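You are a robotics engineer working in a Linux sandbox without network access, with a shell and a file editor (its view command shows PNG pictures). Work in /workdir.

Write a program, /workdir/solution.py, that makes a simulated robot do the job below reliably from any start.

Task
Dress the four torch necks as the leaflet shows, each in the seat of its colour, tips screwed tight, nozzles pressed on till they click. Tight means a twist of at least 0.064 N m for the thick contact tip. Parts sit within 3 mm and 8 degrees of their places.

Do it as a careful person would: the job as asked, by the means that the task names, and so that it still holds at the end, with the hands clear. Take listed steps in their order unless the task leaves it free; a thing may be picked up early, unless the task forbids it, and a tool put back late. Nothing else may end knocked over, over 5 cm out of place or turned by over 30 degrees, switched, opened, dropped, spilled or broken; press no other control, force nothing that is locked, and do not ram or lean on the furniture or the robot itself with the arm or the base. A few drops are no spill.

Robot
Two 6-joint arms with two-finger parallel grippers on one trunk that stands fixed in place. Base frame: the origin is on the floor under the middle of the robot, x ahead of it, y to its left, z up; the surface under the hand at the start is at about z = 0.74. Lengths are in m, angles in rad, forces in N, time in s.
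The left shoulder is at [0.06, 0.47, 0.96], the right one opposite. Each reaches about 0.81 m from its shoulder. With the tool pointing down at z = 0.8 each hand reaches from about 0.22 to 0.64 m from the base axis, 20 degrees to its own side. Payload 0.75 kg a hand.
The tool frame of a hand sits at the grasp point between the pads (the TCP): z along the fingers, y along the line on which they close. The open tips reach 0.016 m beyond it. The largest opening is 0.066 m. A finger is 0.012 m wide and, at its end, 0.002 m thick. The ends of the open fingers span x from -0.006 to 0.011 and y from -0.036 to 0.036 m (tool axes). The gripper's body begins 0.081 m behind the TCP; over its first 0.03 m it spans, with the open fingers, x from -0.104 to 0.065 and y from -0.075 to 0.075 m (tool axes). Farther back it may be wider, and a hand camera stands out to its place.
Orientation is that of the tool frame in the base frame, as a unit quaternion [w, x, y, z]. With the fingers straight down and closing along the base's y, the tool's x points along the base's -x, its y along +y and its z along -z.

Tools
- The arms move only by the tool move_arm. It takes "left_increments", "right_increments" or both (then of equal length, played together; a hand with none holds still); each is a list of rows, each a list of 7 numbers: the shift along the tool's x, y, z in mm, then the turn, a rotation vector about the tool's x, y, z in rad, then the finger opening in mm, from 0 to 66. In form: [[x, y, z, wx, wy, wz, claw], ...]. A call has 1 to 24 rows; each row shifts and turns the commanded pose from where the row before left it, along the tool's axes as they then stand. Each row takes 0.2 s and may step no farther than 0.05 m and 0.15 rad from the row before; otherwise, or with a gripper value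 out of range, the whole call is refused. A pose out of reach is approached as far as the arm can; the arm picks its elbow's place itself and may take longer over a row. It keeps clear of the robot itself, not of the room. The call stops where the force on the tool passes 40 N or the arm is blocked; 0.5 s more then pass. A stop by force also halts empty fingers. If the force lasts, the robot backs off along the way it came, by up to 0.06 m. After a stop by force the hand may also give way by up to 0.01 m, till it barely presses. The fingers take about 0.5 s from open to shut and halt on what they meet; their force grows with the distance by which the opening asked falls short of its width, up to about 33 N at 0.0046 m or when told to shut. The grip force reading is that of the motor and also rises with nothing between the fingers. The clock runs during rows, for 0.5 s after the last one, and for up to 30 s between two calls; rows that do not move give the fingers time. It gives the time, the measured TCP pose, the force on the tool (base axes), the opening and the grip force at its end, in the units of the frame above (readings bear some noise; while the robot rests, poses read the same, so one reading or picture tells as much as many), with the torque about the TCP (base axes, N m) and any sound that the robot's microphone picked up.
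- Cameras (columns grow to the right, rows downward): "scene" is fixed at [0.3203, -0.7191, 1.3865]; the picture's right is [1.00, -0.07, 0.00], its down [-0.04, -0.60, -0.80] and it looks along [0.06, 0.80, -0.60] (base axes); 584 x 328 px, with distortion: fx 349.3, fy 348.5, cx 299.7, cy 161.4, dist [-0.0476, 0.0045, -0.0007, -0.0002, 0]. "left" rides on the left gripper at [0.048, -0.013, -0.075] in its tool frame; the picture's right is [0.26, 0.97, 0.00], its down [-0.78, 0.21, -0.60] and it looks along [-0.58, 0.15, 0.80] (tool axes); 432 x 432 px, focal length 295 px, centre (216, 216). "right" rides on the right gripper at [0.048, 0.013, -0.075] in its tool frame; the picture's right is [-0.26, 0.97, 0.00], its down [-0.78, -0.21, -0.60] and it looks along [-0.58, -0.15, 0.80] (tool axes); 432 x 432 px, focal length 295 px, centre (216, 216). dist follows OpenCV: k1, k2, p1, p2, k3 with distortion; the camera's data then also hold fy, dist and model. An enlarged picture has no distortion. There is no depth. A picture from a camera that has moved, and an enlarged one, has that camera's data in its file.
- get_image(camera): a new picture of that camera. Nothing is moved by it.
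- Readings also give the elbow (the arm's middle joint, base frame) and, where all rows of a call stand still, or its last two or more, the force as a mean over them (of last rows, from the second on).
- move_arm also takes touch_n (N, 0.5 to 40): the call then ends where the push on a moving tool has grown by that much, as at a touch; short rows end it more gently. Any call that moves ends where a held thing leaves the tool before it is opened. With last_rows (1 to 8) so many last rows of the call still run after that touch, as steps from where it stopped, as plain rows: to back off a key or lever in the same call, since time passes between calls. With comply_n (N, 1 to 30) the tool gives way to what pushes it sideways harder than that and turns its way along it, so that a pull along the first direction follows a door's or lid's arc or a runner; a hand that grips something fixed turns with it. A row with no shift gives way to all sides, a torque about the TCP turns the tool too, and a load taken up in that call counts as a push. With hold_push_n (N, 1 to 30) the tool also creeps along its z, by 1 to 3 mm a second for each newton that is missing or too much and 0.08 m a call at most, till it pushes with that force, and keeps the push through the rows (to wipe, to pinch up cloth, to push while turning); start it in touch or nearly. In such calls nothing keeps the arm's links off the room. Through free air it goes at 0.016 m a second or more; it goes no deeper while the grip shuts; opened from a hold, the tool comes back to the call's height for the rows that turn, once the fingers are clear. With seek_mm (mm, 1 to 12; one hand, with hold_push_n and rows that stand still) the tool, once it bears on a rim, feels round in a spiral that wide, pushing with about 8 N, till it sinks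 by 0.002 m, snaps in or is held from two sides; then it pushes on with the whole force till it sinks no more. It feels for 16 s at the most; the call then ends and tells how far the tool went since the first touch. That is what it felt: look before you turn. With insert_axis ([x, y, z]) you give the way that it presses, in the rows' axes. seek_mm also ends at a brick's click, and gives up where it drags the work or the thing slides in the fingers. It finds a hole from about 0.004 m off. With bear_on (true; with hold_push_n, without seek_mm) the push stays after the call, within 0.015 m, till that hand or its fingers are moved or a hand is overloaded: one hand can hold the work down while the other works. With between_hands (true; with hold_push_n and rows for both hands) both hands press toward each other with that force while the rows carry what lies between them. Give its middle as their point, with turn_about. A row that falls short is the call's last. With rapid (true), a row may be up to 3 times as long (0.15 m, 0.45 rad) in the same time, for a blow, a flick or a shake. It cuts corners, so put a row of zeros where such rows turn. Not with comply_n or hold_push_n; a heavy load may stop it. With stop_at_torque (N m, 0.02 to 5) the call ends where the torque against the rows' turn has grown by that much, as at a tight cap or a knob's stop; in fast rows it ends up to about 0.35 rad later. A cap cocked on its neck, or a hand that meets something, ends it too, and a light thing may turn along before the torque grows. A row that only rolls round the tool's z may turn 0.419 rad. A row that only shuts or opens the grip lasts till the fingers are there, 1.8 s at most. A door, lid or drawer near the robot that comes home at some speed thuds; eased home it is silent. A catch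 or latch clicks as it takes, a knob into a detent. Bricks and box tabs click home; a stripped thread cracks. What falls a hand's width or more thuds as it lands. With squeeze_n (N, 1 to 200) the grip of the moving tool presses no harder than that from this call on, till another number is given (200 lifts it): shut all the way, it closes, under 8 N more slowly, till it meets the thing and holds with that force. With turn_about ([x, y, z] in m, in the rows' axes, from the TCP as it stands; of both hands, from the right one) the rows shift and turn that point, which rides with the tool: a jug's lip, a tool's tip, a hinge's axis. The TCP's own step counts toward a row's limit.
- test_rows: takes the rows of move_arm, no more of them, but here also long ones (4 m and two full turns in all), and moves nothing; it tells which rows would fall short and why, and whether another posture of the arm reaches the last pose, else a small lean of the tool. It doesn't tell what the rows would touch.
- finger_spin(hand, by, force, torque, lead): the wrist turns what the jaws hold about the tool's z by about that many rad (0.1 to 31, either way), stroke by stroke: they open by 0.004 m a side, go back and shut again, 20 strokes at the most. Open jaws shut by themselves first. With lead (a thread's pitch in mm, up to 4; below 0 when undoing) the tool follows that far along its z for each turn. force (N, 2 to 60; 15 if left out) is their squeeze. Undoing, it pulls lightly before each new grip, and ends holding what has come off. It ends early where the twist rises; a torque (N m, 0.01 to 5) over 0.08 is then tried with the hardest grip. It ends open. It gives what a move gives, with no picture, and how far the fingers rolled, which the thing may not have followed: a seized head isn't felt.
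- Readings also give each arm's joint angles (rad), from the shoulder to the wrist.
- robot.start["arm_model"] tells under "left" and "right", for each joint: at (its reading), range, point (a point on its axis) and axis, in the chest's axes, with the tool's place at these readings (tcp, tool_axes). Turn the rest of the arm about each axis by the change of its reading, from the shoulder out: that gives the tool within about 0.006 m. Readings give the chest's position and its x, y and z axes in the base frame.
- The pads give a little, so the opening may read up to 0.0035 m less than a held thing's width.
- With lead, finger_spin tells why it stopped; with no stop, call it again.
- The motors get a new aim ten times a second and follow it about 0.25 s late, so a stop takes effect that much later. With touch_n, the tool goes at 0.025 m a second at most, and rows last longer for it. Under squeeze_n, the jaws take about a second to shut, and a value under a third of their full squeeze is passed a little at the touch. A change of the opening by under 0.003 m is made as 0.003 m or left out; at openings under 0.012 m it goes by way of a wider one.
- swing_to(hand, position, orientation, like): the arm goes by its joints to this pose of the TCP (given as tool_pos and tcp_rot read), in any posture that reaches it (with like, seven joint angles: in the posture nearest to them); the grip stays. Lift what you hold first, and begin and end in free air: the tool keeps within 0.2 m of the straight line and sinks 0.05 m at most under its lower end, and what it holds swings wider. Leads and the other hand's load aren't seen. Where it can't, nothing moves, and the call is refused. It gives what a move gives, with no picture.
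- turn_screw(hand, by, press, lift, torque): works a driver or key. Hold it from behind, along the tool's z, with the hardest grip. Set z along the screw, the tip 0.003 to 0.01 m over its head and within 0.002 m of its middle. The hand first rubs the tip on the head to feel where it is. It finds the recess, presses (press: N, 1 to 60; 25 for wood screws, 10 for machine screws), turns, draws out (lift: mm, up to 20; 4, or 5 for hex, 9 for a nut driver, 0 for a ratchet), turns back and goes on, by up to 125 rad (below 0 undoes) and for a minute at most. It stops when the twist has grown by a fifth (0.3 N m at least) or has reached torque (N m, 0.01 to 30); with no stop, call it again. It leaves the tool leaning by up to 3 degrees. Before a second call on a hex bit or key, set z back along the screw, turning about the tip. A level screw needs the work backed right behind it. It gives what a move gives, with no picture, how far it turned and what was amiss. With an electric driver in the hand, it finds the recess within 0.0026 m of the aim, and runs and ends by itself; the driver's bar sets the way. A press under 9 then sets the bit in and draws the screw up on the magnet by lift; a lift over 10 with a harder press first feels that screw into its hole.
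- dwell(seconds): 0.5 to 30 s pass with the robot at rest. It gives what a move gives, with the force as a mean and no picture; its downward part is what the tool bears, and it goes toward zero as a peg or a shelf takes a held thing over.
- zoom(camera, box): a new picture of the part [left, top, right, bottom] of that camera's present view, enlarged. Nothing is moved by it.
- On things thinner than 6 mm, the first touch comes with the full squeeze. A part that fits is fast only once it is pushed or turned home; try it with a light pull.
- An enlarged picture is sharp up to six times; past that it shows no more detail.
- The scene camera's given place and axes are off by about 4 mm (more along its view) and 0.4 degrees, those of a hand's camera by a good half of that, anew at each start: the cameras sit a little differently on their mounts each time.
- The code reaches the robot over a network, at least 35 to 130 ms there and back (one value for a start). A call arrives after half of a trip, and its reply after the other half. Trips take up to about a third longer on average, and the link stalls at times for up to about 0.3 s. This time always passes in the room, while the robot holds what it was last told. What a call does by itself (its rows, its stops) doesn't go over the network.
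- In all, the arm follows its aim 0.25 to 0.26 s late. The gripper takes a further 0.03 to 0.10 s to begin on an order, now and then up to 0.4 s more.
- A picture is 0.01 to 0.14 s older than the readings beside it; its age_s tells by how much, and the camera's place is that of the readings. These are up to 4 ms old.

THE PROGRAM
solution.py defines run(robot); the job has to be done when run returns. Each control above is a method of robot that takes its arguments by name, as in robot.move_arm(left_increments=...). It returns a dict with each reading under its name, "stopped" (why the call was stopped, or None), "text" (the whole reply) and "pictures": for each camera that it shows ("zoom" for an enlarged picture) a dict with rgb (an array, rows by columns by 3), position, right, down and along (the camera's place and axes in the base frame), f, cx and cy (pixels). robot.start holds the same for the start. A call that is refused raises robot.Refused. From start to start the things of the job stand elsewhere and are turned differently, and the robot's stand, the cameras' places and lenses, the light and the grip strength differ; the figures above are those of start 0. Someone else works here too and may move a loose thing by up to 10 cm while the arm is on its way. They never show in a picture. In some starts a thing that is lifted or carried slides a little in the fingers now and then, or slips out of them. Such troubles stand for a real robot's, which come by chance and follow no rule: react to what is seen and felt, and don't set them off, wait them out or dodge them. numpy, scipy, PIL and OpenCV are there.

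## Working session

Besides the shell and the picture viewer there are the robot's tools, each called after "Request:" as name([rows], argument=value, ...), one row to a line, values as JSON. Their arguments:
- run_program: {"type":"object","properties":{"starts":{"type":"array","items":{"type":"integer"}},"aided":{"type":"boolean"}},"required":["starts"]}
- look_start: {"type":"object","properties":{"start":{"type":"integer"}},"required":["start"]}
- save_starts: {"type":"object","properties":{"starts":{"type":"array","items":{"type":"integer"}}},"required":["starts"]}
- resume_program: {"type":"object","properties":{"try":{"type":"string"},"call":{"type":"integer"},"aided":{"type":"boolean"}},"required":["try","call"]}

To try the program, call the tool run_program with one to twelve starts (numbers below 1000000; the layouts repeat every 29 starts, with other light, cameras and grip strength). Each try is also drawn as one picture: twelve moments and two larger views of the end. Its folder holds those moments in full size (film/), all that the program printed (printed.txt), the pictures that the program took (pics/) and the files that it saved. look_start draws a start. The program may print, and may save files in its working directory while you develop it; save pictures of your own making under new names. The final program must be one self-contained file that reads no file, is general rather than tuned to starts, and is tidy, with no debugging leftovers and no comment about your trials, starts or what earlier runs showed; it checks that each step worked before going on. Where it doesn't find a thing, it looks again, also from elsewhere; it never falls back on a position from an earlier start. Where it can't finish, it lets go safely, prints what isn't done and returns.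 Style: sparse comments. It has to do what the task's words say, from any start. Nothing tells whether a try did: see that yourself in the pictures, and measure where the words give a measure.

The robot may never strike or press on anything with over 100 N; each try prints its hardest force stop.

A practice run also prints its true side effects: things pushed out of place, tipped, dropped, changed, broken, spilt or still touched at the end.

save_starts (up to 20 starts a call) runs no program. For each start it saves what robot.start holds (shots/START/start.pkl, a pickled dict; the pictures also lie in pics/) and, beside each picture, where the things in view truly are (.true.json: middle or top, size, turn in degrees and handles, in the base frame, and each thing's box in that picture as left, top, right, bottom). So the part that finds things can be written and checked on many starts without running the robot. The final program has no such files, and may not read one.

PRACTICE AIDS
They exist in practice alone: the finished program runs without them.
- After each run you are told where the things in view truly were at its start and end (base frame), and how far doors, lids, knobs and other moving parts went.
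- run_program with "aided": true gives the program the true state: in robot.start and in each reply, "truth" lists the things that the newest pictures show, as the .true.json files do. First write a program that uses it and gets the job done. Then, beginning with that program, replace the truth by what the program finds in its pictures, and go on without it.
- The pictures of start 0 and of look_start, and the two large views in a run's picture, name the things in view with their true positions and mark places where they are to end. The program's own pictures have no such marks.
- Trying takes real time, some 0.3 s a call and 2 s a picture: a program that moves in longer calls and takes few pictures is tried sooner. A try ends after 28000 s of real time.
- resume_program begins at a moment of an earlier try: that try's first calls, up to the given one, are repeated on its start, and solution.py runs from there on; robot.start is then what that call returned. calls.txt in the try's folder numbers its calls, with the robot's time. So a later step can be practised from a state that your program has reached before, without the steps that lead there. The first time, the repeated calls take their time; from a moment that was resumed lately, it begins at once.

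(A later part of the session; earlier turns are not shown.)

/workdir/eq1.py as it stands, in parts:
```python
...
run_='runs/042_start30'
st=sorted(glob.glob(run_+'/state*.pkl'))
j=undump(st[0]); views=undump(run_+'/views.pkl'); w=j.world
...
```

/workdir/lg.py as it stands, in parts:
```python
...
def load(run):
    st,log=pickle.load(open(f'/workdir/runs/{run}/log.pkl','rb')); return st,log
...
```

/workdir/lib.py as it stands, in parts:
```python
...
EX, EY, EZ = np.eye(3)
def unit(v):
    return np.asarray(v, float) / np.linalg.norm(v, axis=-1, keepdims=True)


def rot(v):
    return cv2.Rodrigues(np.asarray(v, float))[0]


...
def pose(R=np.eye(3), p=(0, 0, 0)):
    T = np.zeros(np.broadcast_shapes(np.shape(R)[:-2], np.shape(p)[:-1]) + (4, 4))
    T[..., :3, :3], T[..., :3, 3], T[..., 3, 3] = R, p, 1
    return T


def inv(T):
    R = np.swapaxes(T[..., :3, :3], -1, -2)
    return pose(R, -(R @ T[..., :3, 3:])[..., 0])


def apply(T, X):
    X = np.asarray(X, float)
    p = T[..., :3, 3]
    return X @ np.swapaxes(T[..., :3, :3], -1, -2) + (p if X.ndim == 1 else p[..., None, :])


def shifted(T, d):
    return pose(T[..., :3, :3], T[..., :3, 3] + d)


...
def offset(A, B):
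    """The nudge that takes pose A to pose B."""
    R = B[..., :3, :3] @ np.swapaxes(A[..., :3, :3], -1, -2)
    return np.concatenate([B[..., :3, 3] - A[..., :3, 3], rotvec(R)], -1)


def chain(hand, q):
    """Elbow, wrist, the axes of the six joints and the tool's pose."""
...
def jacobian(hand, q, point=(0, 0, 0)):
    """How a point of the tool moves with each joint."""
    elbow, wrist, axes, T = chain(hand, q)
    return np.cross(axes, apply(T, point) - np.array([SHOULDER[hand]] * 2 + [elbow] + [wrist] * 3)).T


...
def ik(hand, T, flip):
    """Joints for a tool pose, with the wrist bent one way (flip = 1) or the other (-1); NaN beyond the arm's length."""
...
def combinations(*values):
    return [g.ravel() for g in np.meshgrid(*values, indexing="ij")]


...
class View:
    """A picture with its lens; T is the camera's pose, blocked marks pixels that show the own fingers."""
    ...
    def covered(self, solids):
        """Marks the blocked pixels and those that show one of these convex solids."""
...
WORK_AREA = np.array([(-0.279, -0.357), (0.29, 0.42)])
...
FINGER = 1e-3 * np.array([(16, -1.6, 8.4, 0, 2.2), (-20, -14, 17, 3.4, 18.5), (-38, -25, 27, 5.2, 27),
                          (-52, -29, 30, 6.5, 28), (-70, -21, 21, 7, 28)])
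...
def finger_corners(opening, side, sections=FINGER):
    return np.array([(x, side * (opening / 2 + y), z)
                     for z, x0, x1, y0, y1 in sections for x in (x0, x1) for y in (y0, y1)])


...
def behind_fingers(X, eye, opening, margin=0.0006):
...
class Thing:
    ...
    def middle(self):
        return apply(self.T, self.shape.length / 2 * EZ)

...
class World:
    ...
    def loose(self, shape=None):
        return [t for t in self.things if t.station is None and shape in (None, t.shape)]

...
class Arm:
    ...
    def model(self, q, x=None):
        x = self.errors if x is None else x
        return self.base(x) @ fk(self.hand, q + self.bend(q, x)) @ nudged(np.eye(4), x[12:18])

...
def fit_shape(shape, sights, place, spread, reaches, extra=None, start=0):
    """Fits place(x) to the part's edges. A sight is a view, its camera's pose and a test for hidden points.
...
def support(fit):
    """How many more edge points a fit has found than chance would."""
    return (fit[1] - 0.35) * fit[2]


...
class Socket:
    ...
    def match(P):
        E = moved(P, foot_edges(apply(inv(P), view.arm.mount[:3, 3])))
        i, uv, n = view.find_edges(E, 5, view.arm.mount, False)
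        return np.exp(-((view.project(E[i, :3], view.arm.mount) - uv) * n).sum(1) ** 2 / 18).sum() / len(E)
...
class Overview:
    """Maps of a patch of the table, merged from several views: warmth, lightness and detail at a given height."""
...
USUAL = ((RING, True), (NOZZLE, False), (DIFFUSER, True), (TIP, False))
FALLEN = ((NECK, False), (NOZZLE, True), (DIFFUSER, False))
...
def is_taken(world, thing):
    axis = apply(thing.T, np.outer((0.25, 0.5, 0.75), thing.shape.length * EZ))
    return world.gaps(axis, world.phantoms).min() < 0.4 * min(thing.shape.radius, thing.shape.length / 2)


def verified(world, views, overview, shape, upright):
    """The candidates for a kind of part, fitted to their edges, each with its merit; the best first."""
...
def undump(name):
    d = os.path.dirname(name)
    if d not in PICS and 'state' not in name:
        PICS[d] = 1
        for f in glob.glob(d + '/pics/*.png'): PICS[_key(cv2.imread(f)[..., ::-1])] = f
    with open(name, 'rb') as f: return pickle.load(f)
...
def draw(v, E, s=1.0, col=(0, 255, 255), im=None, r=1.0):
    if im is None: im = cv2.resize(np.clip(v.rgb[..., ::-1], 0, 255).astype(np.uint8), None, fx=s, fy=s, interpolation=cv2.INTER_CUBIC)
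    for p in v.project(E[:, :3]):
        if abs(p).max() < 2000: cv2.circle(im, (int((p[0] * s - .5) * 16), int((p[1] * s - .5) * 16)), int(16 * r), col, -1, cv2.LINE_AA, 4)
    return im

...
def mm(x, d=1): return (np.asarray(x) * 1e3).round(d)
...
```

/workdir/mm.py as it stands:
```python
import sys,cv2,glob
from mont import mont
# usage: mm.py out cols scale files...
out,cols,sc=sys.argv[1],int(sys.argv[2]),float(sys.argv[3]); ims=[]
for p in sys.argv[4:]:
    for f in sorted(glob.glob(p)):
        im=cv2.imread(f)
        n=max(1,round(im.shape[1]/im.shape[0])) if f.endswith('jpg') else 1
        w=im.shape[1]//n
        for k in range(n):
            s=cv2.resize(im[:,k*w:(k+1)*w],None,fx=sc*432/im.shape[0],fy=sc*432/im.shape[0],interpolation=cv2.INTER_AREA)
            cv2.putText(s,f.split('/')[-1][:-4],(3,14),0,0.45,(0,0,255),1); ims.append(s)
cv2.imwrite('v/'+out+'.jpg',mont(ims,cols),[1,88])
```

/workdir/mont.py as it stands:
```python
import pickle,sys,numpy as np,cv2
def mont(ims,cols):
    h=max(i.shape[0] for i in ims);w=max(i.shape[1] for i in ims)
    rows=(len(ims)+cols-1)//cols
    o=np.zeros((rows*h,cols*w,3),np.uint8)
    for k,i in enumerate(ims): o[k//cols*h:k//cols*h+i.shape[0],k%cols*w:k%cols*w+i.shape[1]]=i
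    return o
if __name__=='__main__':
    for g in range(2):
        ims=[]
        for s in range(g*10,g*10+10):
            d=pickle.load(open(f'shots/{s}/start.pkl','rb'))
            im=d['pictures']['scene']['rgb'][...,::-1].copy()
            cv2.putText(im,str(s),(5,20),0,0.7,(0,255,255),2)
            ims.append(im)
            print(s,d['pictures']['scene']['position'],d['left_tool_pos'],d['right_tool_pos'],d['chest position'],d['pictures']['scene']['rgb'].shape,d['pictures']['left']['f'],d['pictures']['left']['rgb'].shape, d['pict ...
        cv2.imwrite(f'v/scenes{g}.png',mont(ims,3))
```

```bash
cd /workdir; R=runs/047_start44; grep "SURVEY" $R/notes.txt | cut -c1-420; grep -v sight $R/notes.txt | awk -F'[# ]' '$2>=660 && $2<=740' | cut -c1-170; ls $R | grep -E "f06[6-9].*jpg"; python mm.py a 3 1 $R/f0667_*.jpg $R/f0676_*.jpg $R/f068[3-9]*.jpg
```

```text
#77 147 SURVEY [('r', -75, -124), ('r', -103, -176), ('r', 34, -262), ('r', 90, 107), ('n', -205, -242), ('n', -158, -310), ('n', -229, -150), ('n', 95, -19), ('d', 86, -298), ('d', 70, -100), ('d', -229, -85), ('d', 105, -155), ('t', 72, 172), ('t', -105, -117), ('t', -188, -55), ('t', -162, -176)] leaflet [174.  41.]
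#130 269 SURVEY [('r', -216, 111), ('r', -103, -176), ('r', 34, -262), ('r', -75, -124), ('n', -205, -242), ('n', -158, -310), ('n', 96, 6), ('d', 105, -155), ('d', 86, -298), ('d', 70, -100), ('t', 73, 172), ('t', -161, -177), ('t', -188, -55), ('t', -105, -118), ('n', -207, 95), ('d', -212, -171)] leaflet [174.  41.]
#731 1122 SURVEY [('n', -158, -310), ('n', -205, -242), ('n', -225, -142), ('n', -56, 377), ('d', -229, -84), ('t', -105, -117), ('t', -215, 29), ('t', -187, -54), ('t', -161, -177)] leaflet [174.  41.]
#661 1023   letgo [  0. -36. 864.] err [-0.1 -0.1  1.3] op 0.0191 clicks 0
#665 1025   locate target 0.87/407 [-0.9  0.9  0.4]
#665 1025   confirm diffuser 0.90/296 proud -0.15 home True
#665 1025 TAKE diffuser [-213. -170.  750.] right cost 0.0 tilt 12 az -168 op 27 skew 0.0 q [50 38 96  3 58  4]
#667 1029   table diffuser 0.58/121 [ -0.4   2.7 -63.1]
#673 1036 !! SETBACK stopped in row 4 (right hand): the force on the tool passed its limit at 49 N (the readings are from after the stop); the commanded pose is now the m
#673 1036   width 19.1
#673 1036 RECOVER
#674 1038 TAKE diffuser [-213. -168.  750.] right cost 0.0 tilt 12 az -112 op 27 skew 0.0 q [55 39 93 -8 61 20]
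#676 1039   table diffuser 0.50/121 [  3.4   1.6 -14.9]
#682 1046 !! SETBACK stopped in row 3 (right hand): the force on the tool passed its limit at 53 N (the readings are from after the stop); the commanded pose is now the m
#682 1046   width 19.1
#682 1046 RECOVER
#682 1046 TAKE diffuser [-210. -166.  750.] right cost 0.0 tilt 12 az -113 op 27 skew 0.0 q [54 40 92 -8 61 21]
#684 1048   table diffuser 0.29/122 [  4.6   3.  197.6]
#684 1048 !! SETBACK the diffuser is not where it was seen < lose refit reach_for take fetch
#684 1048   width 19.1
#684 1048 RECOVER
#731 1122 SURVEY [('n', -158, -310), ('n', -205, -242), ('n', -225, -142), ('n', -56, 377), ('d', -229, -84), ('t', -105, -117), ('t', -215, 29), ('t', -187, -54), ('t', 
#731 1122 TAKE diffuser [-229.  -84.  750.] right cost 0.0 tilt 40 az 150 op 27 skew 0.0 q [  46   49   82   36   70 -125]
#734 1135   table diffuser 0.59/210 [ 1.2 -1.8 -0. ]
f0665_confirm.jpg
f0665_locate.jpg
f0667_table57.jpg
f0676_table49.jpg
f0684_table28.jpg
```

View /workdir/v/a.jpg

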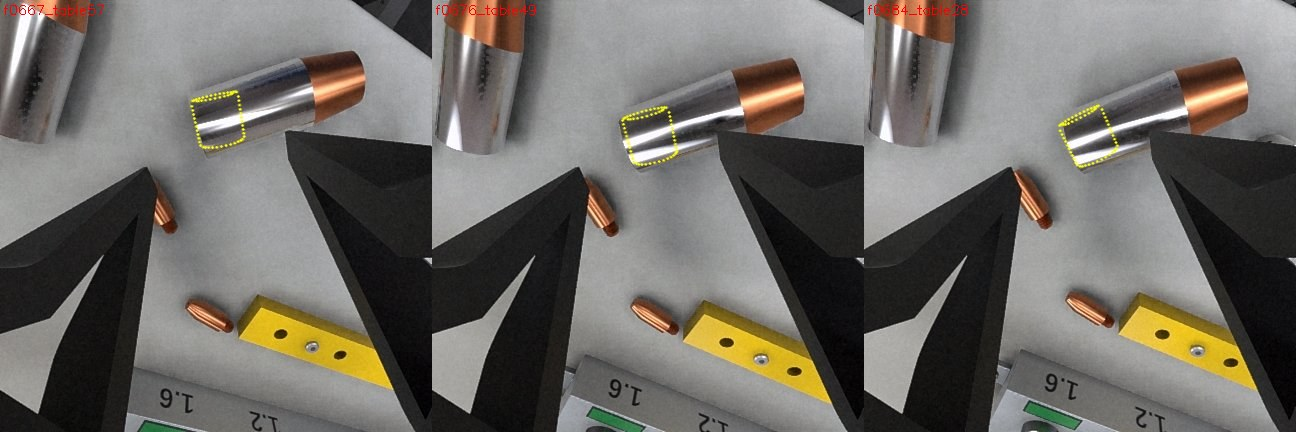

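```bash
cd /workdir; cat > t80.py <<'EOF'
import glob,re,numpy as np
def rows(f):
    for l in open(f):
        m=re.match(r'#(\d+) ([\d.]+) (\w) n(\d+) p \[(.*?)\] q \[(.*?)\] F \[(.*?)\] M \[(.*?)\] op ([\d.]+) ([\d.-]+)(.*)',l)
        if m: yield dict(n=int(m[1]),h=m[3],rows=int(m[4]),p=np.array(m[5].split(),float),F=np.array(m[7].split(','),float),op=float(m[9]),g=float(m[10]),rest=m[11])
if __name__=='__main__':
    jumps=[];free=[];big=[]
    for f in sorted(glob.glob('runs/04[27]*/moves.txt')):
        R=list(rows(f))
        for a,b in zip(R,R[1:]):
            if a['h']==b['h'] and a['g']>15 and b['g']<8 and b['op']>a['op']+0.004 and a['op']>0.015:
                d=np.linalg.norm(b['p']-a['p']); jumps.append(d)
                if d>6: print(f.split('/')[1],b['n'],(b['p']-a['p']).round(1),a['op'],a['F'])
            if b['g']<3 and b['op']>0.012:
                free.append(b['F'])
                if np.linalg.norm(b['F'])>21: big.append((f.split('/')[1][4:],b['n'],b['F'].round().astype(int).tolist(),int(b['p'][2])))
    print(len(jumps),np.percentile(jumps,[50,75,90,97,99]).round(1))
    free=np.array(free); print(len(free),np.percentile(np.linalg.norm(free,axis=1),[50,90,99,99.9]).round(1),np.percentile(free[:,2],[50,90,99,99.9]).round(1)); print(len(big),big[:60])
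EOF
python t80.py
```

```text
042_start15 217 [ 6.4  5.4 -5.6] 0.0238 [-14.1   5.2   7.8]
042_start15 284 [ -6.4   1.3 -11.6] 0.0232 [1.6 0.6 8.7]
042_start15 742 [-2.2  2.6 -6.7] 0.019 [-0.9  1.5  6.2]
042_start17 192 [ 5.5 -4.4 -1.1] 0.0232 [1.9 3.  2.9]
042_start29 145 [ 1.4  1.1 -8.4] 0.0235 [-12.3   6.5   9.5]
042_start29 210 [-1.9  4.6 -8.1] 0.023 [ 5.8 -7.1  1.8]
042_start29 320 [  0.5   8.1 -10.8] 0.023 [ 1.4 -6.2  6.1]
042_start29 360 [-0.3  7.1 -7.9] 0.0232 [ 3.3 -4.5  4.5]
042_start29 493 [-1.7  2.8 -8.7] 0.0285 [0.1 0.  4.1]
042_start33 346 [-2.6  7.  -9.7] 0.0232 [ 6.3 -9.8  2.7]
042_start36 507 [-1.2 -1.9 -5.6] 0.0285 [2.5 3.  3.7]
042_start42 383 [-1.1 -1.2 -6.9] 0.0284 [ 0.2 -0.3  4.2]
042_start42 566 [-1.9 -1.7 -9. ] 0.0191 [-2.7 -3.   5.2]
042_start6 289 [  2.1   6.9 -10.5] 0.0235 [-7.8 -0.9 11.8]
047_start31 199 [  5.    8.3 -12.2] 0.0232 [-5.7 -4.4 13.4]
047_start35 251 [ -0.4   0.3 -10.5] 0.0232 [-3.3  0.  13.6]
047_start37 452 [-3.5 -3.2 -6.9] 0.0284 [2.4 1.9 5.4]
047_start38 229 [-10.4  11.8   0.4] 0.0234 [ 1.7 -5.4  1.8]
047_start38 299 [-1.2  1.3 -7.4] 0.0234 [-9.6 -7.4 12. ]
047_start39 260 [ 6.9 10.  -2.7] 0.0232 [-0.8 -5.4  3.2]
047_start41 196 [22.1 35.1 -9.7] 0.0237 [-10.1  -2.8   8.9]
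047_start41 260 [ 1.9 -2.6  6. ] 0.0233 [-8.9 11.7  2.2]
047_start44 243 [22.4 35.4 -8.8] 0.0236 [-12.2  -3.6   7.9]
047_start46 249 [ 3.5  7.6 -5.7] 0.0234 [-4.6 -5.6  6.8]
047_start47 209 [-8.9  4.1 -6.2] 0.0232 [5.3 0.3 8.7]
047_start47 535 [-1.9 -1.5 -6. ] 0.0186 [0.3 1.5 4.7]
493 [ 1.1  2.1  3.9  9.4 13.3]
15319 [ 5.8 10.3 12.9 15.2] [1.2 2.5 3.5 9.6]
7 [('start38', 1222, [-14, -2, 17], 762), ('start41', 325, [-2, 3, 24], 834), ('start44', 671, [6, 3, 23], 779), ('start44', 672, [11, 6, 26], 779), ('start44', 679, [0, -3, 21], 782), ('start44', 680, [0, -1, 31], 782), ('start44', 681, [1, -2, 39], 782)]
```

```bash
cd /workdir; R=runs/047_start44; grep -v sight $R/notes.txt | awk -F'[# ]' '$2>=77 && $2<=175' | cut -c1-150; ls $R/pics | sed -n '40,62p' | tr '\n' ' '; sed -n '108,131p' $R/calls.txt | cut -c1-90; cat $R/pics/$(ls $R/pics | grep json | sed -n 30p)
```

```text
#77 147 SURVEY [('r', -75, -124), ('r', -103, -176), ('r', 34, -262), ('r', 90, 107), ('n', -205, -242), ('n', -158, -310), ('n', -229, -150), ('n', 9
#77 147 TAKE ring [ 90. 107. 745.] left cost 0.4 tilt 27 az -20 op 36 skew 0.0 q [-34  59  55  11  39 -19]
#81 170   table ring 1.00/175 [ 0.8 -0.5 -0. ]
#88 180   width 28.6
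#88 180 SETDOWN ring
#89 180   hand ring 1.00/137 [ 0.3  0.1 -0.5 -2.7 -5.1  1.4] 
#98 192   sink [-0.5  1.1 -0.7] F [-1.1, 0.7, 4.1] op 0.0286
#98 192   letgo [-214.  108.  740.] err [-0.5  1.3 -0.7] op 0.0286 clicks 0
#101 194   table ring 0.98/176 [-1.5  2.5  0. ]
#101 194 DRAG nozzle [ 95. -19. 754.] left cost 4.1 tilt 47 az -45 op 0 skew 0.0 q [-41  63  51  -9  19 -16] from [ 81. -27. 772.] to [ 81.  36. 769.]
#103 228   table nozzle 0.81/213 [  0.5  -1.1 -11.3]
#130 269 SURVEY [('r', -216, 111), ('r', -103, -176), ('r', 34, -262), ('r', -75, -124), ('n', -205, -242), ('n', -158, -310), ('n', 96, 6), ('d', 105
#130 269 TAKE nozzle [ 96.   6. 754.] left cost 2.4 tilt 39 az -34 op 39 skew -0.3 q [-41  63  51  11  27 -27]
#133 307   table nozzle 0.80/211 [ 0.4  0.7 20.4]
#143 320   width 25.9
#143 320 SETDOWN nozzle
#144 320   hand nozzle 0.60/192 [ -3.8  -0.   -3.7  -3.8 -48.6  -5.1] 
#155 339   sink [ 1.2 -0.7 -0.3] F [-3.6, 1.9, 6.0] op 0.0255
#155 339   letgo [-23. 379. 754.] err [ 1.1 -0.6 -0.7] op 0.0255 clicks 0
#157 342 INSPECT nozzle [-54. 368. 754.]
#159 347   table nozzle 0.85/252 [-2.5 11.2 64.4]
#159 347 TAKE diffuser [  70. -100.  750.] right cost 0.6 tilt 31 az 35 op 26 skew 0.0 q [38 60 54 -7 37 22]
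#163 363   table diffuser 0.83/212 [ 1.2  0.8 -0. ]
#174 376   width 19.2
#174 376 SETDOWN diffuser
#175 376   hand diffuser 0.67/183 [  1.    1.1  -0.1 -39.6  47.2  24.1] 
045_right.png 050_left.json 050_left.png 053_left.json 053_left.png 056_left.json 056_left.png 058_left.json 058_left.png 061_left.json 061_left.png 063_left.json 063_left.png 066_left.json 066_left.png 073_left.json 073_left.png 075_left.json 075_left.png 078_left.json 078_left.png 080_left.json 080_left.png 108 233.5 s move_arm
109 234.6 s move_arm
110 235.6 s move_arm
111 241.2 s move_arm
112 242.3 s move_arm
113 244.3 s move_arm
114 247.4 s move_arm
115 247.5 s get_image
116 249.9 s move_arm
117 250.0 s get_image
118 252.2 s move_arm
119 252.2 s get_image
120 254.6 s move_arm
121 254.7 s get_image
122 258.3 s move_arm
123 262.1 s move_arm
124 262.1 s get_image
125 264.3 s move_arm
126 264.4 s get_image
127 266.6 s move_arm
128 266.6 s get_image
129 269.4 s move_arm
130 269.5 s get_image
131 303.0 s move_arm
{"position": [0.463, 0.0949, 0.9077], "right": [-0.7424, -0.602, 0.2942], "down": [-0.6555, 0.7433, -0.1332], "along": [-0.1386, -0.2917, -0.9464], "f": 295.3, "cx": 216.0, "cy": 216.0, "age_s": 0.076}
```

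```bash
cd /workdir; grep -A1 -E "^#(19[1-9]|200) " runs/047_start41/moves.txt | grep -v "^--" | cut -c1-420; grep -v sight runs/047_start41/notes.txt | awk -F'[# ]' '$2>=178 && $2<=203' | cut -c1-150; echo;  grep -A1 -E "^#(22[4-9]|23[0-1]) " runs/047_start38/moves.txt | grep -v "^--" | cut -c1-420
```

```text
#191 441.0 l n2 p [  0.6 107.8 850.7] q [-28.1  50.7  53.4 -25.   73.9  89.5] F [7.1, -3.9, -3.1] M [-0.01, 0.06, 0.01] op 0.0237 24.1  
#192 442.3 l n4 p [ -0.8 108.3 845. ] q [-28.1  51.2  53.6 -25.2  73.9  89.6] F [-5.8, 2.9, -0.9] M [0.01, 0.07, 0.0] op 0.0237 23.3  
#193 443.3 l n2 p [ -0.6 108.1 844.9] q [-28.1  51.3  53.5 -25.2  73.9  89.5] F [-7.6, 5.1, -2.0] M [0.07, -0.19, 0.03] op 0.0237 23.7  
#194 461.8 l n2 p [  2.1 110.5 827. ] q [-27.   54.3  51.9 -27.6  74.5  94.6] F [-8.8, -1.8, 9.4] M [-0.06, 0.47, -0.1] op 0.0237 22.6 {'hold_push_n': 8, 'seek_mm': 3, 'insert_axis': [0.4240234977056673, 0.00688422489695555, 0.9056250222034615]} 
    left joints allow a turn about the tool's z of: [1.396, -4.712] | the left tool went since the first touch: [0.0014, 0.0029, -0.0001]
#195 462.8 l n2 p [  2.3 110.6 827. ] q [-27.   54.2  52.1 -27.7  74.3  94.5] F [-10.1, -2.8, 8.9] M [-0.07, 0.41, -0.1] op 0.0237 23.5  
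#196 463.8 l n2 p [ 24.4 145.7 817.3] q [-23.4  55.   51.8 -25.8  73.9  94.5] F [-7.9, 3.1, 1.8] M [-0.03, 0.02, 0.02] op 0.0389 0.0 {'squeeze_n': 200} 
#197 465.6 l n6 p [ 41.  177.9 847.4] q [-20.4  52.8  49.7 -23.5  78.1  92.4] F [0.2, -0.2, -3.8] M [-0.07, -0.07, -0.06] op 0.0389 0.0  
#200 469.6 l n13 p [-67.  275.6 819.6] q [ -7.   45.7  80.4 -38.6  87.1 138.4] F [-6.6, -0.6, 1.6] M [0.08, -0.07, -0.04] op 0.0525 0.2  
#202 471.1 l n2 p [-66.8 275.6 819.6] q [ -7.   45.7  80.3 -38.6  87.  138.3] F [-4.5, -1.2, 1.1] M [-0.06, 0.04, -0.06] op 0.0407 0.1 {'squeeze_n': 200} 
#180 433   width 23.7
#181 433   hand neck 0.84/431 [-0.1  0.5  0.8 -5.4  1.8  2.5] 
#182 433   hand neck 0.84/709 [-0.  -0.   0.   4.5  0.3  8.8] yaw 19.4
#182 433 PUT white neck the white seat left az 0 q [-28  53  54 -26  72  91]
#186 436   hand neck 0.79/620 [-0.  -0.1  0.1  0.8 -0.5 -0.4] 
#187 436   hand neck 0.81/708 [0.  0.  0.  0.5 0.1 1. ] yaw 0.2
#187 436   locate target 0.64/127 [-0.1  0.1  0.5]
#193 443   sink [-0.7 -0.2 -1.7] F [-7.6, 5.1, -2.0] op 0.0237
#194 462   seek [  1.7  -0.2 -17.8] F [-8.8, -1.8, 9.4]
#195 463   letgo [  0. 108. 752.] err [ 1.1 -0.4  0.6] op 0.0237 clicks 0
#199 466   locate target 0.00/0 [ 0.  -0.6  0.2]
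#199 466   confirm white neck 0.55/535 proud -0.41 home True
#199 466 TAKE green neck [-95. 245. 811.] left cost 0.0 tilt 50 az -130 op 33 skew 0.0 q [-10  46  86 -42  82 140]
#201 470   refit neck 0.81/506 [-0.2 -0.2  0.7]

#224 463.1 r n2 p [  0.8  38.5 851. ] q [ 26.9  44.9  64.   25.8  64.9 -75.1] F [7.0, 3.8, -2.5] M [0.02, 0.06, 0.06] op 0.0238 28.9  
#225 464.5 r n4 p [ -1.3  37.9 846.5] q [ 26.9  45.3  64.1  25.8  65.2 -75.1] F [-8.3, -4.3, -1.7] M [0.06, -0.04, 0.04] op 0.0238 29.2  
#226 465.5 r n2 p [ -0.7  37.7 845.9] q [ 26.9  45.4  63.9  25.8  65.2 -75.1] F [-4.5, -2.2, 0.5] M [0.01, -0.16, 0.02] op 0.0238 29.7  
#227 484.1 r n2 p [ -2.1  38.6 827.2] q [ 27.3  44.4  69.8  26.7  57.1 -74.9] F [2.9, -6.2, 6.6] M [-0.11, -0.07, 0.32] op 0.0234 28.9 {'hold_push_n': 8, 'seek_mm': 3, 'insert_axis': [0.3905239542472079, -0.012324193331343406, 0.9205102690453031]} 
    right joints allow a turn about the tool's z of: [4.363, -1.745] | the right tool went since the first touch: [-0.0025, 0.0006, -0.0003]
#228 485.1 r n2 p [ -2.4  38.9 827.3] q [ 27.5  44.5  69.6  26.3  57.4 -75. ] F [1.7, -5.4, 1.8] M [-0.06, -0.38, 0.01] op 0.0234 28.8  
#229 486.3 r n2 p [-12.8  50.7 827.7] q [ 28.8  44.5  69.5  26.8  58.  -74.9] F [1.7, -3.1, 2.0] M [-0.06, 0.06, 0.02] op 0.0392 2.9 {'squeeze_n': 200} 
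#230 488.4 r n5 p [-14.6  44.9 842. ] q [ 28.6  43.7  67.7  24.9  62.4 -73.1] F [20.5, 5.4, -17.2] M [0.23, 0.03, 0.11] op 0.0414 9.0  
#233 492.6 r n14 p [ 40.  -71.4 912.9] q [   8.4   47.8   53.7   44.4   88.1 -144.2] F [-0.9, -0.4, 0.9] M [-0.01, -0.04, -0.04] op 0.0659 0.0  
```

```bash
cd /workdir; cat > t81.py <<'EOF'
import glob,re
exec(open('off.py').read())
def rows(f):
    for l in open(f):
        m=re.match(r'#(\d+) ([\d.]+) (\w) n(\d+) p \[(.*?)\] q \[(.*?)\] F \[(.*?)\] M \[(.*?)\] op ([\d.]+) ([\d.-]+)(.*)',l)
        if m: yield dict(n=int(m[1]),h='left' if m[3]=='l' else 'right',p=np.array(m[5].split(),float),q=np.radians(np.array(m[6].split(),float)),F=np.array(m[7].split(','),float),M=np.array(m[8].split(','),float),op=float(m[9]),g=float(m[10]),rest=m[11])
def tau(r):
    return r['F']@jacobian(r['h'],r['q'])+np.array(chain(r['h'],r['q'])[2])@r['M']
if __name__=='__main__':
    D=[];FR=[];SK=[]
    for f in sorted(glob.glob('runs/04[127]*/moves.txt')):
        R=list(rows(f))
        for a,b in zip(R,R[1:]):
            if a['h']==b['h'] and a['g']>15 and b['g']<1 and b['op']>a['op']+0.004 and a['op']>0.015:
                D.append(np.r_[b['q']-a['q'],tau(b)-tau(a),tau(a)])
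            if b['g']<1 and b['op']>0.06: FR.append(tau(b))
            if 'seek_mm' in b['rest']: SK.append(tau(b))
    D=np.array(D);FR=np.array(FR);SK=np.array(SK)
    print('free |tau| pct',np.percentile(np.abs(FR),[50,90,99],axis=0).round(2),'mean',FR.mean(0).round(2))
    print('seek |tau|',len(SK),np.percentile(np.abs(SK),[50,75,90,99],axis=0).round(2))
    for j in range(5):
        k=np.abs(D[:,j])>np.radians(0.55)
        if k.sum(): print(j,k.sum(),'K',np.percentile(D[k,6+j]/D[k,j],[10,25,50,75,90]).round(0))
    k=np.argsort(-np.abs(D[:,0]))[:10]; print(np.c_[np.degrees(D[k,0]),D[k,6],D[k,12]].round(2))
EOF
python t81.py
```

```text
free |tau| pct [[0.38 0.41 1.59 0.14 1.09 0.06]
 [1.03 1.31 2.54 0.33 2.17 0.1 ]
 [1.72 1.97 3.03 0.49 2.62 0.13]] mean [ 0.02  0.32  0.17 -0.    0.13  0.  ]
seek |tau| 60 [[0.75 3.68 1.38 0.26 0.6  0.06]
 [1.97 4.88 2.41 0.62 1.76 0.15]
 [3.52 5.62 4.24 0.91 2.88 0.26]
 [4.65 7.86 6.35 1.89 3.75 0.38]]
0 5 K [ 70.  80.  83.  87. 100.]
1 15 K [162. 185. 233. 250. 285.]
2 17 K [-34.  -0. 144. 196. 260.]
3 63 K [-1.  2. 10. 19. 30.]
4 55 K [ -7.   8.  32.  53. 105.]
[[ 3.7   5.33 -5.7 ]
 [ 3.6   3.97 -4.83]
 [ 1.1   2.09 -2.48]
 [ 0.8   1.12 -2.22]
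 [ 0.6   0.91 -1.18]
 [ 0.5   2.16 -2.18]
 [-0.5  -0.35  0.59]
 [ 0.3   0.34 -0.03]
 [-0.3  -1.32  1.12]
 [ 0.3  -0.1  -0.88]]
```

```bash
cd /workdir; cat > t82.py <<'EOF'
import json,glob,re,os
exec(open('t81.py').read().split("if __name__")[0])
def rebuild(R,job,a,b):
    M=list(rows(R+'/moves.txt')); V=[]
    calls={int(l.split()[0]):l.split()[3] for l in open(R+'/calls.txt') if l.split()[0].isdigit() and len(l.split())>3}
    for f in sorted(glob.glob(R+'/pics/*.json')):
        m=re.match(r'(\d+)_(left|right)\.json',os.path.basename(f))
        if not m or not a<=int(m[1])<=b: continue
        arm=job.arms[m[2]=='right']; pic=json.load(open(f)); pic['rgb']=cv2.imread(f[:-4]+'png')[...,::-1]
        v=View(pic); last=[r for r in M if r['n']<int(m[1]) and r['h']==m[2]][-1]
        v.q=ik(arm.hand,v.given@inv(arm.given_mount),np.sign(last['q'][4])); v.opening=last['op']; v.arm=arm; v.T=arm.mount
        v.blocked=v.covered([finger_corners(v.opening,s,FINGER[:4]) for s in (-1,1)]); v.T=arm.model(v.q)@arm.mount; v.call=int(m[1]); V.append(v)
    return V
if __name__=='__main__':
    R='runs/047_start44'; st=sorted(glob.glob(R+'/state*.pkl')); print(st[:5])
    j=undump(st[2]); V=rebuild(R,j,112,130); print([v.call for v in V])
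    w=j.world; loose=w.loose(); w.things=[t for t in w.things if t.station]
    ov=Overview(w,V,WORK_AREA)
    for shape,up in USUAL+FALLEN[2:]:
        print(shape.name,up,[(round(float(m),2),*mm(t.middle[:2],0).astype(int).tolist()) for m,t in verified(w,V,ov,shape,up)][:7])
    ims=[]
    for v in V:
        im=img(v)
        for t in loose: im=draw(v,t.middle[None].repeat(1,0),im=im,r=3)
        ims.append(im)
    while len(ims)%4: ims.append(ims[0]*0)
    cv2.imwrite('v/a.jpg',np.vstack([np.hstack(ims[i:i+4]) for i in range(0,len(ims),4)]))
EOF
python t82.py
```

```text
['runs/047_start44/state0077.pkl', 'runs/047_start44/state0101.pkl', 'runs/047_start44/state0130.pkl', 'runs/047_start44/state0159.pkl', 'runs/047_start44/state0183.pkl']
[124, 127]
ring True [(1.85, -216, 111)]
nozzle False [(1.26, 95, -19), (0.91, 111, -13), (0.85, 75, 3), (0.78, 63, -39), (0.69, -235, 120), (0.63, 89, -46), (0.63, -202, 90)]
diffuser True [(1.62, 70, -101)]
tip False [(0.95, -207, 110), (0.83, -226, 113), (0.79, 72, -22), (0.69, 110, -28)]
diffuser False [(0.79, 107, 2), (0.75, 81, -117), (0.61, -159, 62), (0.61, -175, 143), (0.6, -198, 77), (0.58, -124, 141), (0.57, 132, -9)]
```

View /workdir/v/a.jpg

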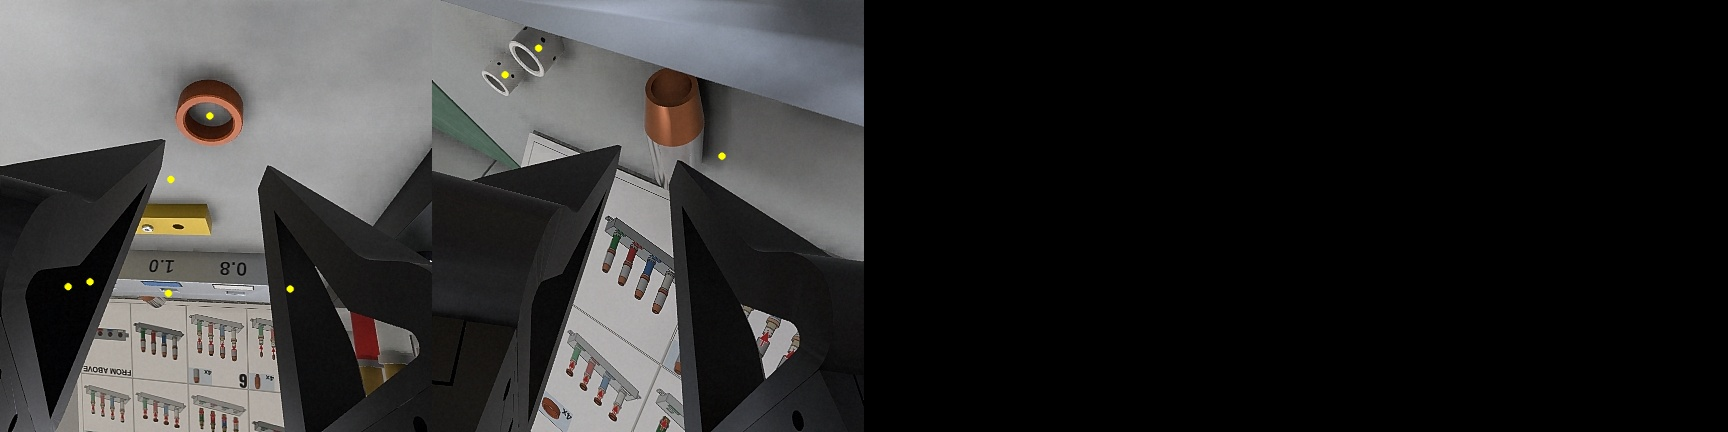

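```bash
cd /workdir; python - <<'EOF'
s=open('t82.py').read()
s=s.replace("""    for f in sorted(glob.glob(R+'/pics/*.json')):
        m=re.match(r'(\\d+)_(left|right)\\.json',os.path.basename(f))
        if not m or not a<=int(m[1])<=b: continue
""","""    files=sorted([f for f in glob.glob(R+'/pics/*.json') if not os.path.basename(f).startswith('000')],key=lambda f:int(os.path.basename(f).split('_')[0]))
    ns=[n for n,c in sorted(calls.items()) if c in('get_image','zoom')]; assert len(ns)==len(files),(len(ns),len(files))
    for n,f in zip(ns,files):
        m=re.match(r'(\\d+)_(left|right)\\.json','%d_'%n+os.path.basename(f).split('_',1)[1])
        if not m or not a<=int(m[1])<=b: continue
""")
open('t82.py','w').write(s)
EOF
python t82.py
```

```text
['runs/047_start44/state0077.pkl', 'runs/047_start44/state0101.pkl', 'runs/047_start44/state0130.pkl', 'runs/047_start44/state0159.pkl', 'runs/047_start44/state0183.pkl']
[115, 117, 119, 121, 124, 126, 128, 130]
ring True [(1.81, -102, -177), (1.78, -215, 110), (1.71, -74, -124), (1.69, 34, -262), (0.57, -97, -123)]
nozzle False [(1.9, -206, -242), (1.81, -159, -310), (1.74, 96, 7), (1.1, -142, -344), (1.05, -172, -354), (1.03, 63, 26), (1.01, 63, -12)]
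diffuser True [(2.12, 70, -100), (1.88, 85, -298), (1.88, 104, -155), (0.79, -208, -246), (0.78, -229, -142), (0.77, -242, -151), (0.73, -220, -172)]
tip False [(1.63, 73, 172), (1.51, -105, -116), (1.5, -162, -177), (1.49, -187, -54), (1.12, -164, -339), (0.95, 81, 8), (0.91, -234, -243)]
diffuser False [(1.39, -232, -140), (1.32, 107, -157), (1.11, -212, -171), (1.1, 88, -301), (1.05, -184, -244), (1.01, 74, -100), (0.85, -153, -282)]
```

View /workdir/v/a.jpg

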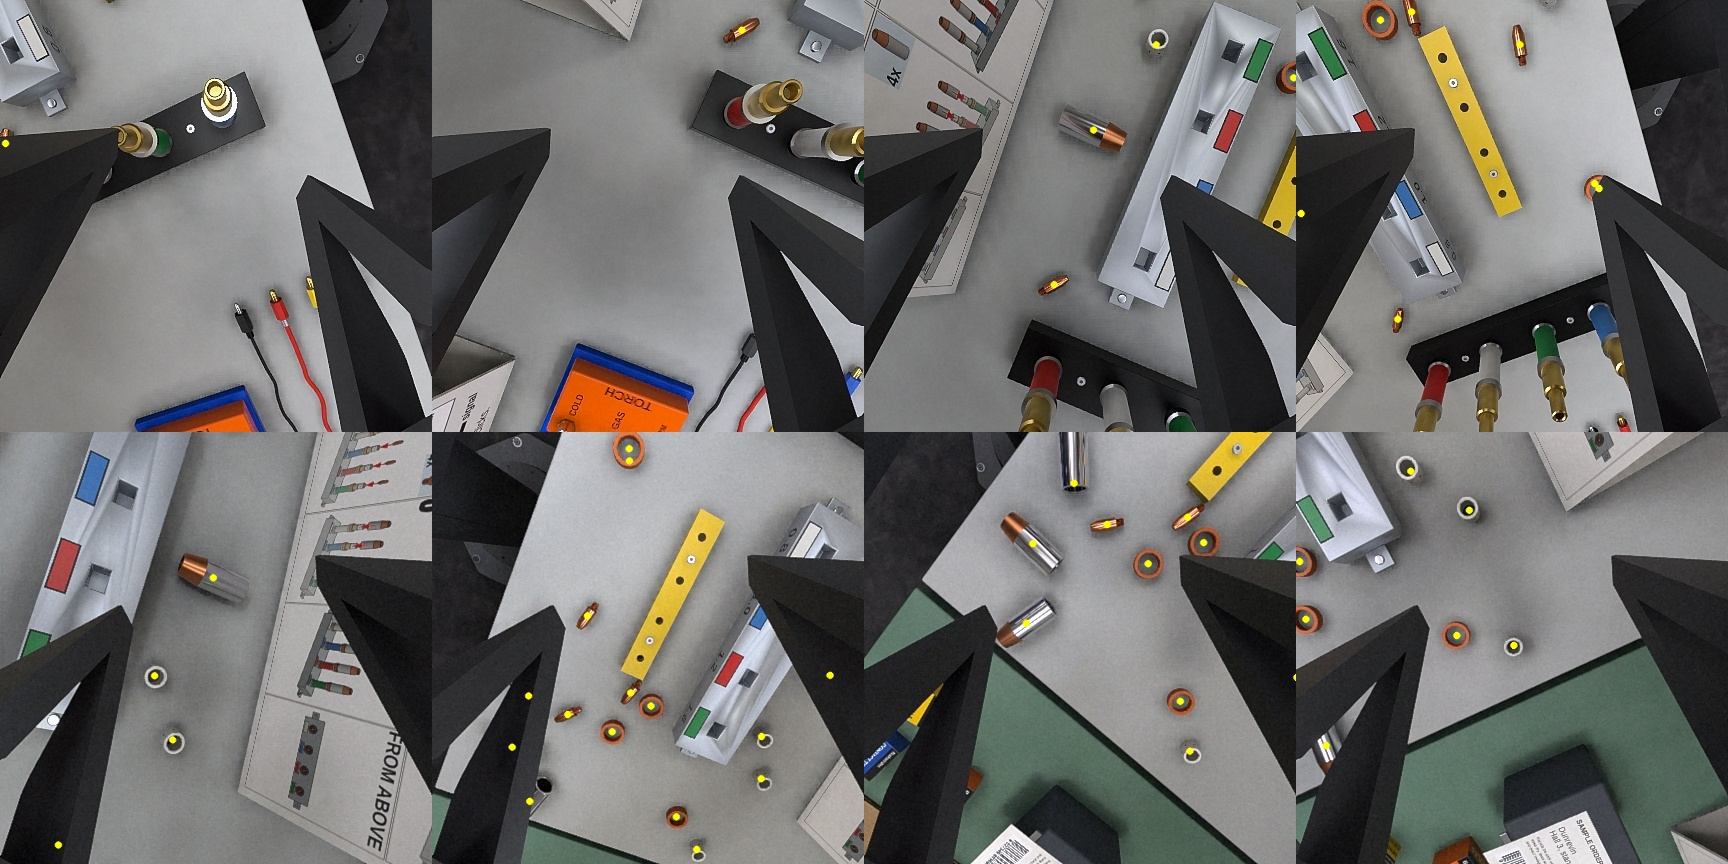

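```bash
cd /workdir; nproc; cat > t83.py <<'EOF'
import glob,re,os,sys,time
exec(open('off.py').read())
from multiprocessing import Pool
def cases(limit):
    out=[]
    for f in sorted(glob.glob('runs/04[1-7]*/notes.txt')):
        for l in open(f):
            m=re.match(r'#(\d+) \d+\s+hand (\w+) ([\d.]+)/(\d+) \[(.*)\](.*)',l)
            if m and 'yaw' not in m[6] and float(m[3])<limit[m[2]]:
                p=os.path.dirname(f)+'/f%04d_hand.pkl'%int(m[1])
                if os.path.exists(p): out.append((p,float(m[3]),np.array(m[5].split(),float)/1e3))
    return out
def load(c):
    shape,T,views,w=undump(c[0]); d=c[2]
    T0=pose(rot(d[3:]).T@T[:3,:3],T[:3,3]-d[:3]); return shape,T0,views
def wide(c):
    shape,T0,views=load(c)
    sights=[(v,v.arm.mount,lambda X,eye,v=v:behind_fingers(X,eye,v.opening)) for v in views]
    pivot=apply(T0,np.clip(apply(inv(T0),0.008*EZ)[2],0,shape.length)*EZ); across=unit(np.cross(T0[:3,2],EY+1e-6*EX))
    def place(x): return pose(p=pivot+x[:3])@pose(rot(x[3]*EY)@rot(x[4]*across))@shifted(T0,-pivot)
    best=None
    for a,b,s in zip(*combinations(np.arange(-0.03,0.031,0.006),(-0.01,-0.005,0,0.005,0.01),(-0.5,-0.25,0,0.25,0.5))):
        d=a*T0[:3,2]+b*across
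        f=fit_shape(shape,sights,place,[0.02,0.001,0.02,0.3,0.04],(5,2.5,1,0.5),None,(d[0],0,d[2],s,0))
        if best is None or support(f)>support(best): best=f
    P=best[0]; p0=apply(inv(T0),pivot); d=apply(P,p0)-pivot
    down=-(views[0].arm.model(views[0].q))[2,:3]
    return '%s %s was %.2f best %.2f/%d along %.1f across %.1f down %.1f swing %.2f op %.1f'%(c[0][5:-9],shape.name,c[1],best[1],best[2],1e3*d@T0[:3,2],1e3*d@across,1e3*d@down,offset(T0,P)[4],views[0].opening*1e3)
if __name__=='__main__':
    C=cases(dict(neck=0.7,nozzle=0.58,tip=0.62,ring=0.75,diffuser=0.48)); print(len(C))
    with Pool() as p:
        for r in p.imap(wide,C): print(r)
EOF
time OMP_NUM_THREADS=1 python t83.py
```

```text
2
33
041_start11/f0150 diffuser was 0.46 best 0.46/169 along -0.4 across 0.1 down 0.4 swing 0.06 op 18.6
041_start11/f0459 diffuser was 0.47 best 0.47/177 along -2.9 across -1.0 down 2.9 swing 0.04 op 18.6
041_start12/f1249 tip was 0.48 best 0.48/77 along 2.0 across -4.7 down -4.7 swing 0.27 op 10.8
041_start17/f0220 neck was 0.50 best 0.51/416 along 2.3 across 4.9 down -2.4 swing -0.15 op 23.2
041_start17/f0314 neck was 0.34 best 0.83/524 along -14.0 across 3.3 down 14.0 swing -0.17 op 26.0
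041_start17/f0316 neck was 0.44 best 0.83/524 along -13.9 across 3.3 down 13.8 swing -0.18 op 26.0
041_start17/f0321 neck was 0.64 best 0.88/743 along -4.9 across 1.8 down 4.9 swing 0.04 op 26.0
041_start8/f0140 diffuser was 0.47 best 0.47/187 along -1.9 across 1.0 down 1.9 swing 0.05 op 19.4
041_start8/f1403 nozzle was 0.53 best 0.59/369 along 1.8 across -1.0 down -1.8 swing -0.01 op 26.6
041_start9/f1010 tip was 0.47 best 0.60/94 along -0.8 across 6.1 down 6.0 swing 0.08 op 33.5
041_start9/f1343 nozzle was 0.48 best 0.49/200 along -7.9 across 3.9 down 3.9 swing 0.35 op 22.1
042_start12/f1292 tip was 0.37 best 0.64/50 along -15.9 across 0.1 down 0.0 swing 0.14 op 10.8
042_start15/f0338 neck was 0.39 best 0.93/474 along -17.9 across 0.2 down 17.9 swing 0.01 op 25.0
042_start15/f0343 neck was 0.48 best 0.95/710 along -10.7 across 0.5 down 10.7 swing 0.01 op 25.0
042_start15/f1540 nozzle was 0.51 best 0.60/361 along 13.7 across -13.0 down -13.8 swing -0.08 op 26.5
042_start15/f1552 nozzle was 0.54 best 0.56/337 along -3.6 across 2.5 down 3.6 swing -0.01 op 26.5
042_start34/f0308 neck was 0.68 best 0.67/414 along -1.5 across 0.0 down 1.5 swing 0.01 op 23.4
042_start34/f0545 diffuser was 0.45 best 0.47/202 along -1.4 across 2.8 down 1.4 swing 0.01 op 19.1
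042_start36/f0096 nozzle was 0.39 best 0.57/167 along -13.1 across -2.7 down 2.9 swing -0.63 op 22.4
042_start36/f0373 neck was 0.45 best 0.81/515 along -12.0 across 1.0 down 11.9 swing -0.17 op 25.4
042_start42/f0148 nozzle was 0.48 best 0.65/168 along 25.8 across -1.0 down 1.3 swing 0.16 op 26.7
042_start42/f0204 neck was 0.69 best 0.69/606 along -0.1 across -0.1 down 0.1 swing 0.00 op 23.5
042_start42/f0246 neck was 0.68 best 0.69/399 along -0.1 across 0.6 down 0.1 swing 0.00 op 23.2
042_start42/f0432 ring was 0.74 best 0.75/130 along 0.8 across 1.3 down -0.8 swing -0.01 op 28.4
047_start32/f0095 neck was 0.69 best 0.69/644 along 0.1 across 0.1 down -0.1 swing -0.00 op 23.8
047_start32/f1387 nozzle was 0.56 best 0.57/447 along 1.4 across -1.2 down -1.4 swing -0.05 op 26.6
047_start35/f0118 nozzle was 0.56 best 0.54/230 along 4.5 across 1.6 down 1.3 swing -0.03 op 27.2
047_start38/f0967 tip was 0.60 best 0.62/126 along 3.1 across -0.9 down -3.1 swing 0.21 op 11.2
047_start41/f0312 neck was 0.27 best 0.92/459 along -25.3 across 5.0 down 25.3 swing -0.17 op 25.2
047_start41/f0318 neck was 0.23 best 0.38/804 along -23.4 across 5.9 down 23.6 swing -0.24 op 24.4
047_start41/f0637 neck was 0.37 best 0.87/517 along -12.2 across 0.8 down 12.2 swing -0.24 op 25.5
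047_start41/f0642 neck was 0.54 best 0.94/682 along -6.2 across 3.7 down 6.2 swing 0.17 op 25.2
047_start41/f0654 neck was 0.52 best 0.92/741 along 1.2 across 6.2 down -1.4 swing -0.20 op 24.4
real	3m17.431s
user	6m18.360s
sys	0m2.348s
```

```bash
cd /workdir; cat > t84.py <<'EOF'
import glob,os
exec(open('off.py').read())
from multiprocessing import Pool
def one(R):
    j=undump(sorted(glob.glob(R+'/state*.pkl'))[0]); V=undump(R+'/views.pkl'); w=j.world; loose=w.loose()
    w.things=[t for t in w.things if t.station]; ov=Overview(w,V,WORK_AREA); true=[];false=[]
    for shape,up in USUAL+FALLEN:
        for m,t in verified(w,V,ov,shape,up):
            if is_taken(w,t): continue
            if any(o.shape is shape and o.upright==up and np.linalg.norm(o.middle-t.middle)<0.006 for o in loose): true.append((round(float(m),2),shape.name)); w.things.append(t)
            else: false.append((round(float(m),2),shape.name,up))
    return R[5:],len(true),sorted(true)[:2],sorted(false)[::-1][:2]
if __name__=='__main__':
    with Pool() as p:
        for r in p.imap(one,sorted(glob.glob('runs/04[27]_*'))): print(*r)
EOF
time OMP_NUM_THREADS=1 python t84.py
```

```text
042_start12 15 [(0.96, 'nozzle'), (1.4, 'nozzle')] [(1.06, 'nozzle', True), (0.6, 'diffuser', False)]
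042_start15 16 [(1.4, 'tip'), (1.47, 'tip')] [(0.66, 'nozzle', True), (0.63, 'diffuser', False)]
042_start17 16 [(1.19, 'diffuser'), (1.45, 'ring')] [(0.75, 'diffuser', False), (0.72, 'nozzle', True)]
042_start19 16 [(1.44, 'nozzle'), (1.44, 'tip')] [(0.84, 'nozzle', True), (0.82, 'diffuser', False)]
042_start29 16 [(1.34, 'nozzle'), (1.36, 'tip')] [(0.79, 'nozzle', False), (0.77, 'diffuser', False)]
042_start30 16 [(1.47, 'ring'), (1.48, 'nozzle')] [(0.86, 'nozzle', True), (0.75, 'diffuser', False)]
042_start33 16 [(1.28, 'nozzle'), (1.45, 'tip')] [(0.81, 'diffuser', False), (0.78, 'diffuser', False)]
042_start34 16 [(1.38, 'tip'), (1.42, 'nozzle')] [(0.76, 'nozzle', True), (0.75, 'nozzle', False)]
042_start36 16 [(1.28, 'nozzle'), (1.45, 'tip')] [(0.9, 'nozzle', True), (0.84, 'diffuser', False)]
042_start42 16 [(1.31, 'nozzle'), (1.37, 'tip')] [(0.94, 'nozzle', True), (0.79, 'diffuser', False)]
042_start45 16 [(1.13, 'nozzle'), (1.31, 'nozzle')] [(1.17, 'nozzle', True), (1.02, 'nozzle', True)]
042_start6 16 [(1.43, 'nozzle'), (1.47, 'tip')] [(1.14, 'nozzle', True), (1.13, 'nozzle', True)]
047_start31 16 [(1.2, 'nozzle'), (1.45, 'tip')] [(0.78, 'diffuser', False), (0.75, 'diffuser', False)]
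047_start32 16 [(1.46, 'tip'), (1.48, 'nozzle')] [(0.74, 'nozzle', True), (0.74, 'nozzle', True)]
047_start35 16 [(1.37, 'nozzle'), (1.42, 'nozzle')] [(1.16, 'nozzle', True), (1.14, 'nozzle', True)]
047_start37 16 [(1.26, 'nozzle'), (1.4, 'nozzle')] [(1.16, 'nozzle', True), (0.95, 'nozzle', True)]
047_start38 16 [(1.39, 'tip'), (1.44, 'nozzle')] [(0.82, 'diffuser', False), (0.8, 'diffuser', False)]
047_start39 16 [(1.54, 'nozzle'), (1.54, 'tip')] [(1.01, 'nozzle', True), (0.8, 'nozzle', True)]
047_start40 16 [(1.43, 'tip'), (1.45, 'nozzle')] [(0.79, 'diffuser', False), (0.73, 'diffuser', False)]
047_start41 16 [(1.37, 'tip'), (1.45, 'tip')] [(0.97, 'nozzle', True), (0.65, 'diffuser', False)]
047_start43 16 [(0.97, 'nozzle'), (1.43, 'ring')] [(1.1, 'nozzle', True), (0.86, 'nozzle', False)]
047_start44 16 [(1.39, 'tip'), (1.53, 'tip')] [(0.75, 'nozzle', True), (0.71, 'diffuser', False)]
047_start46 16 [(1.32, 'nozzle'), (1.38, 'nozzle')] [(0.65, 'diffuser', False), (0.65, 'diffuser', False)]
047_start47 16 [(1.46, 'nozzle'), (1.49, 'tip')] [(0.85, 'nozzle', False), (0.64, 'diffuser', False)]
real	2m43.601s
user	5m8.883s
sys	0m4.605s
```

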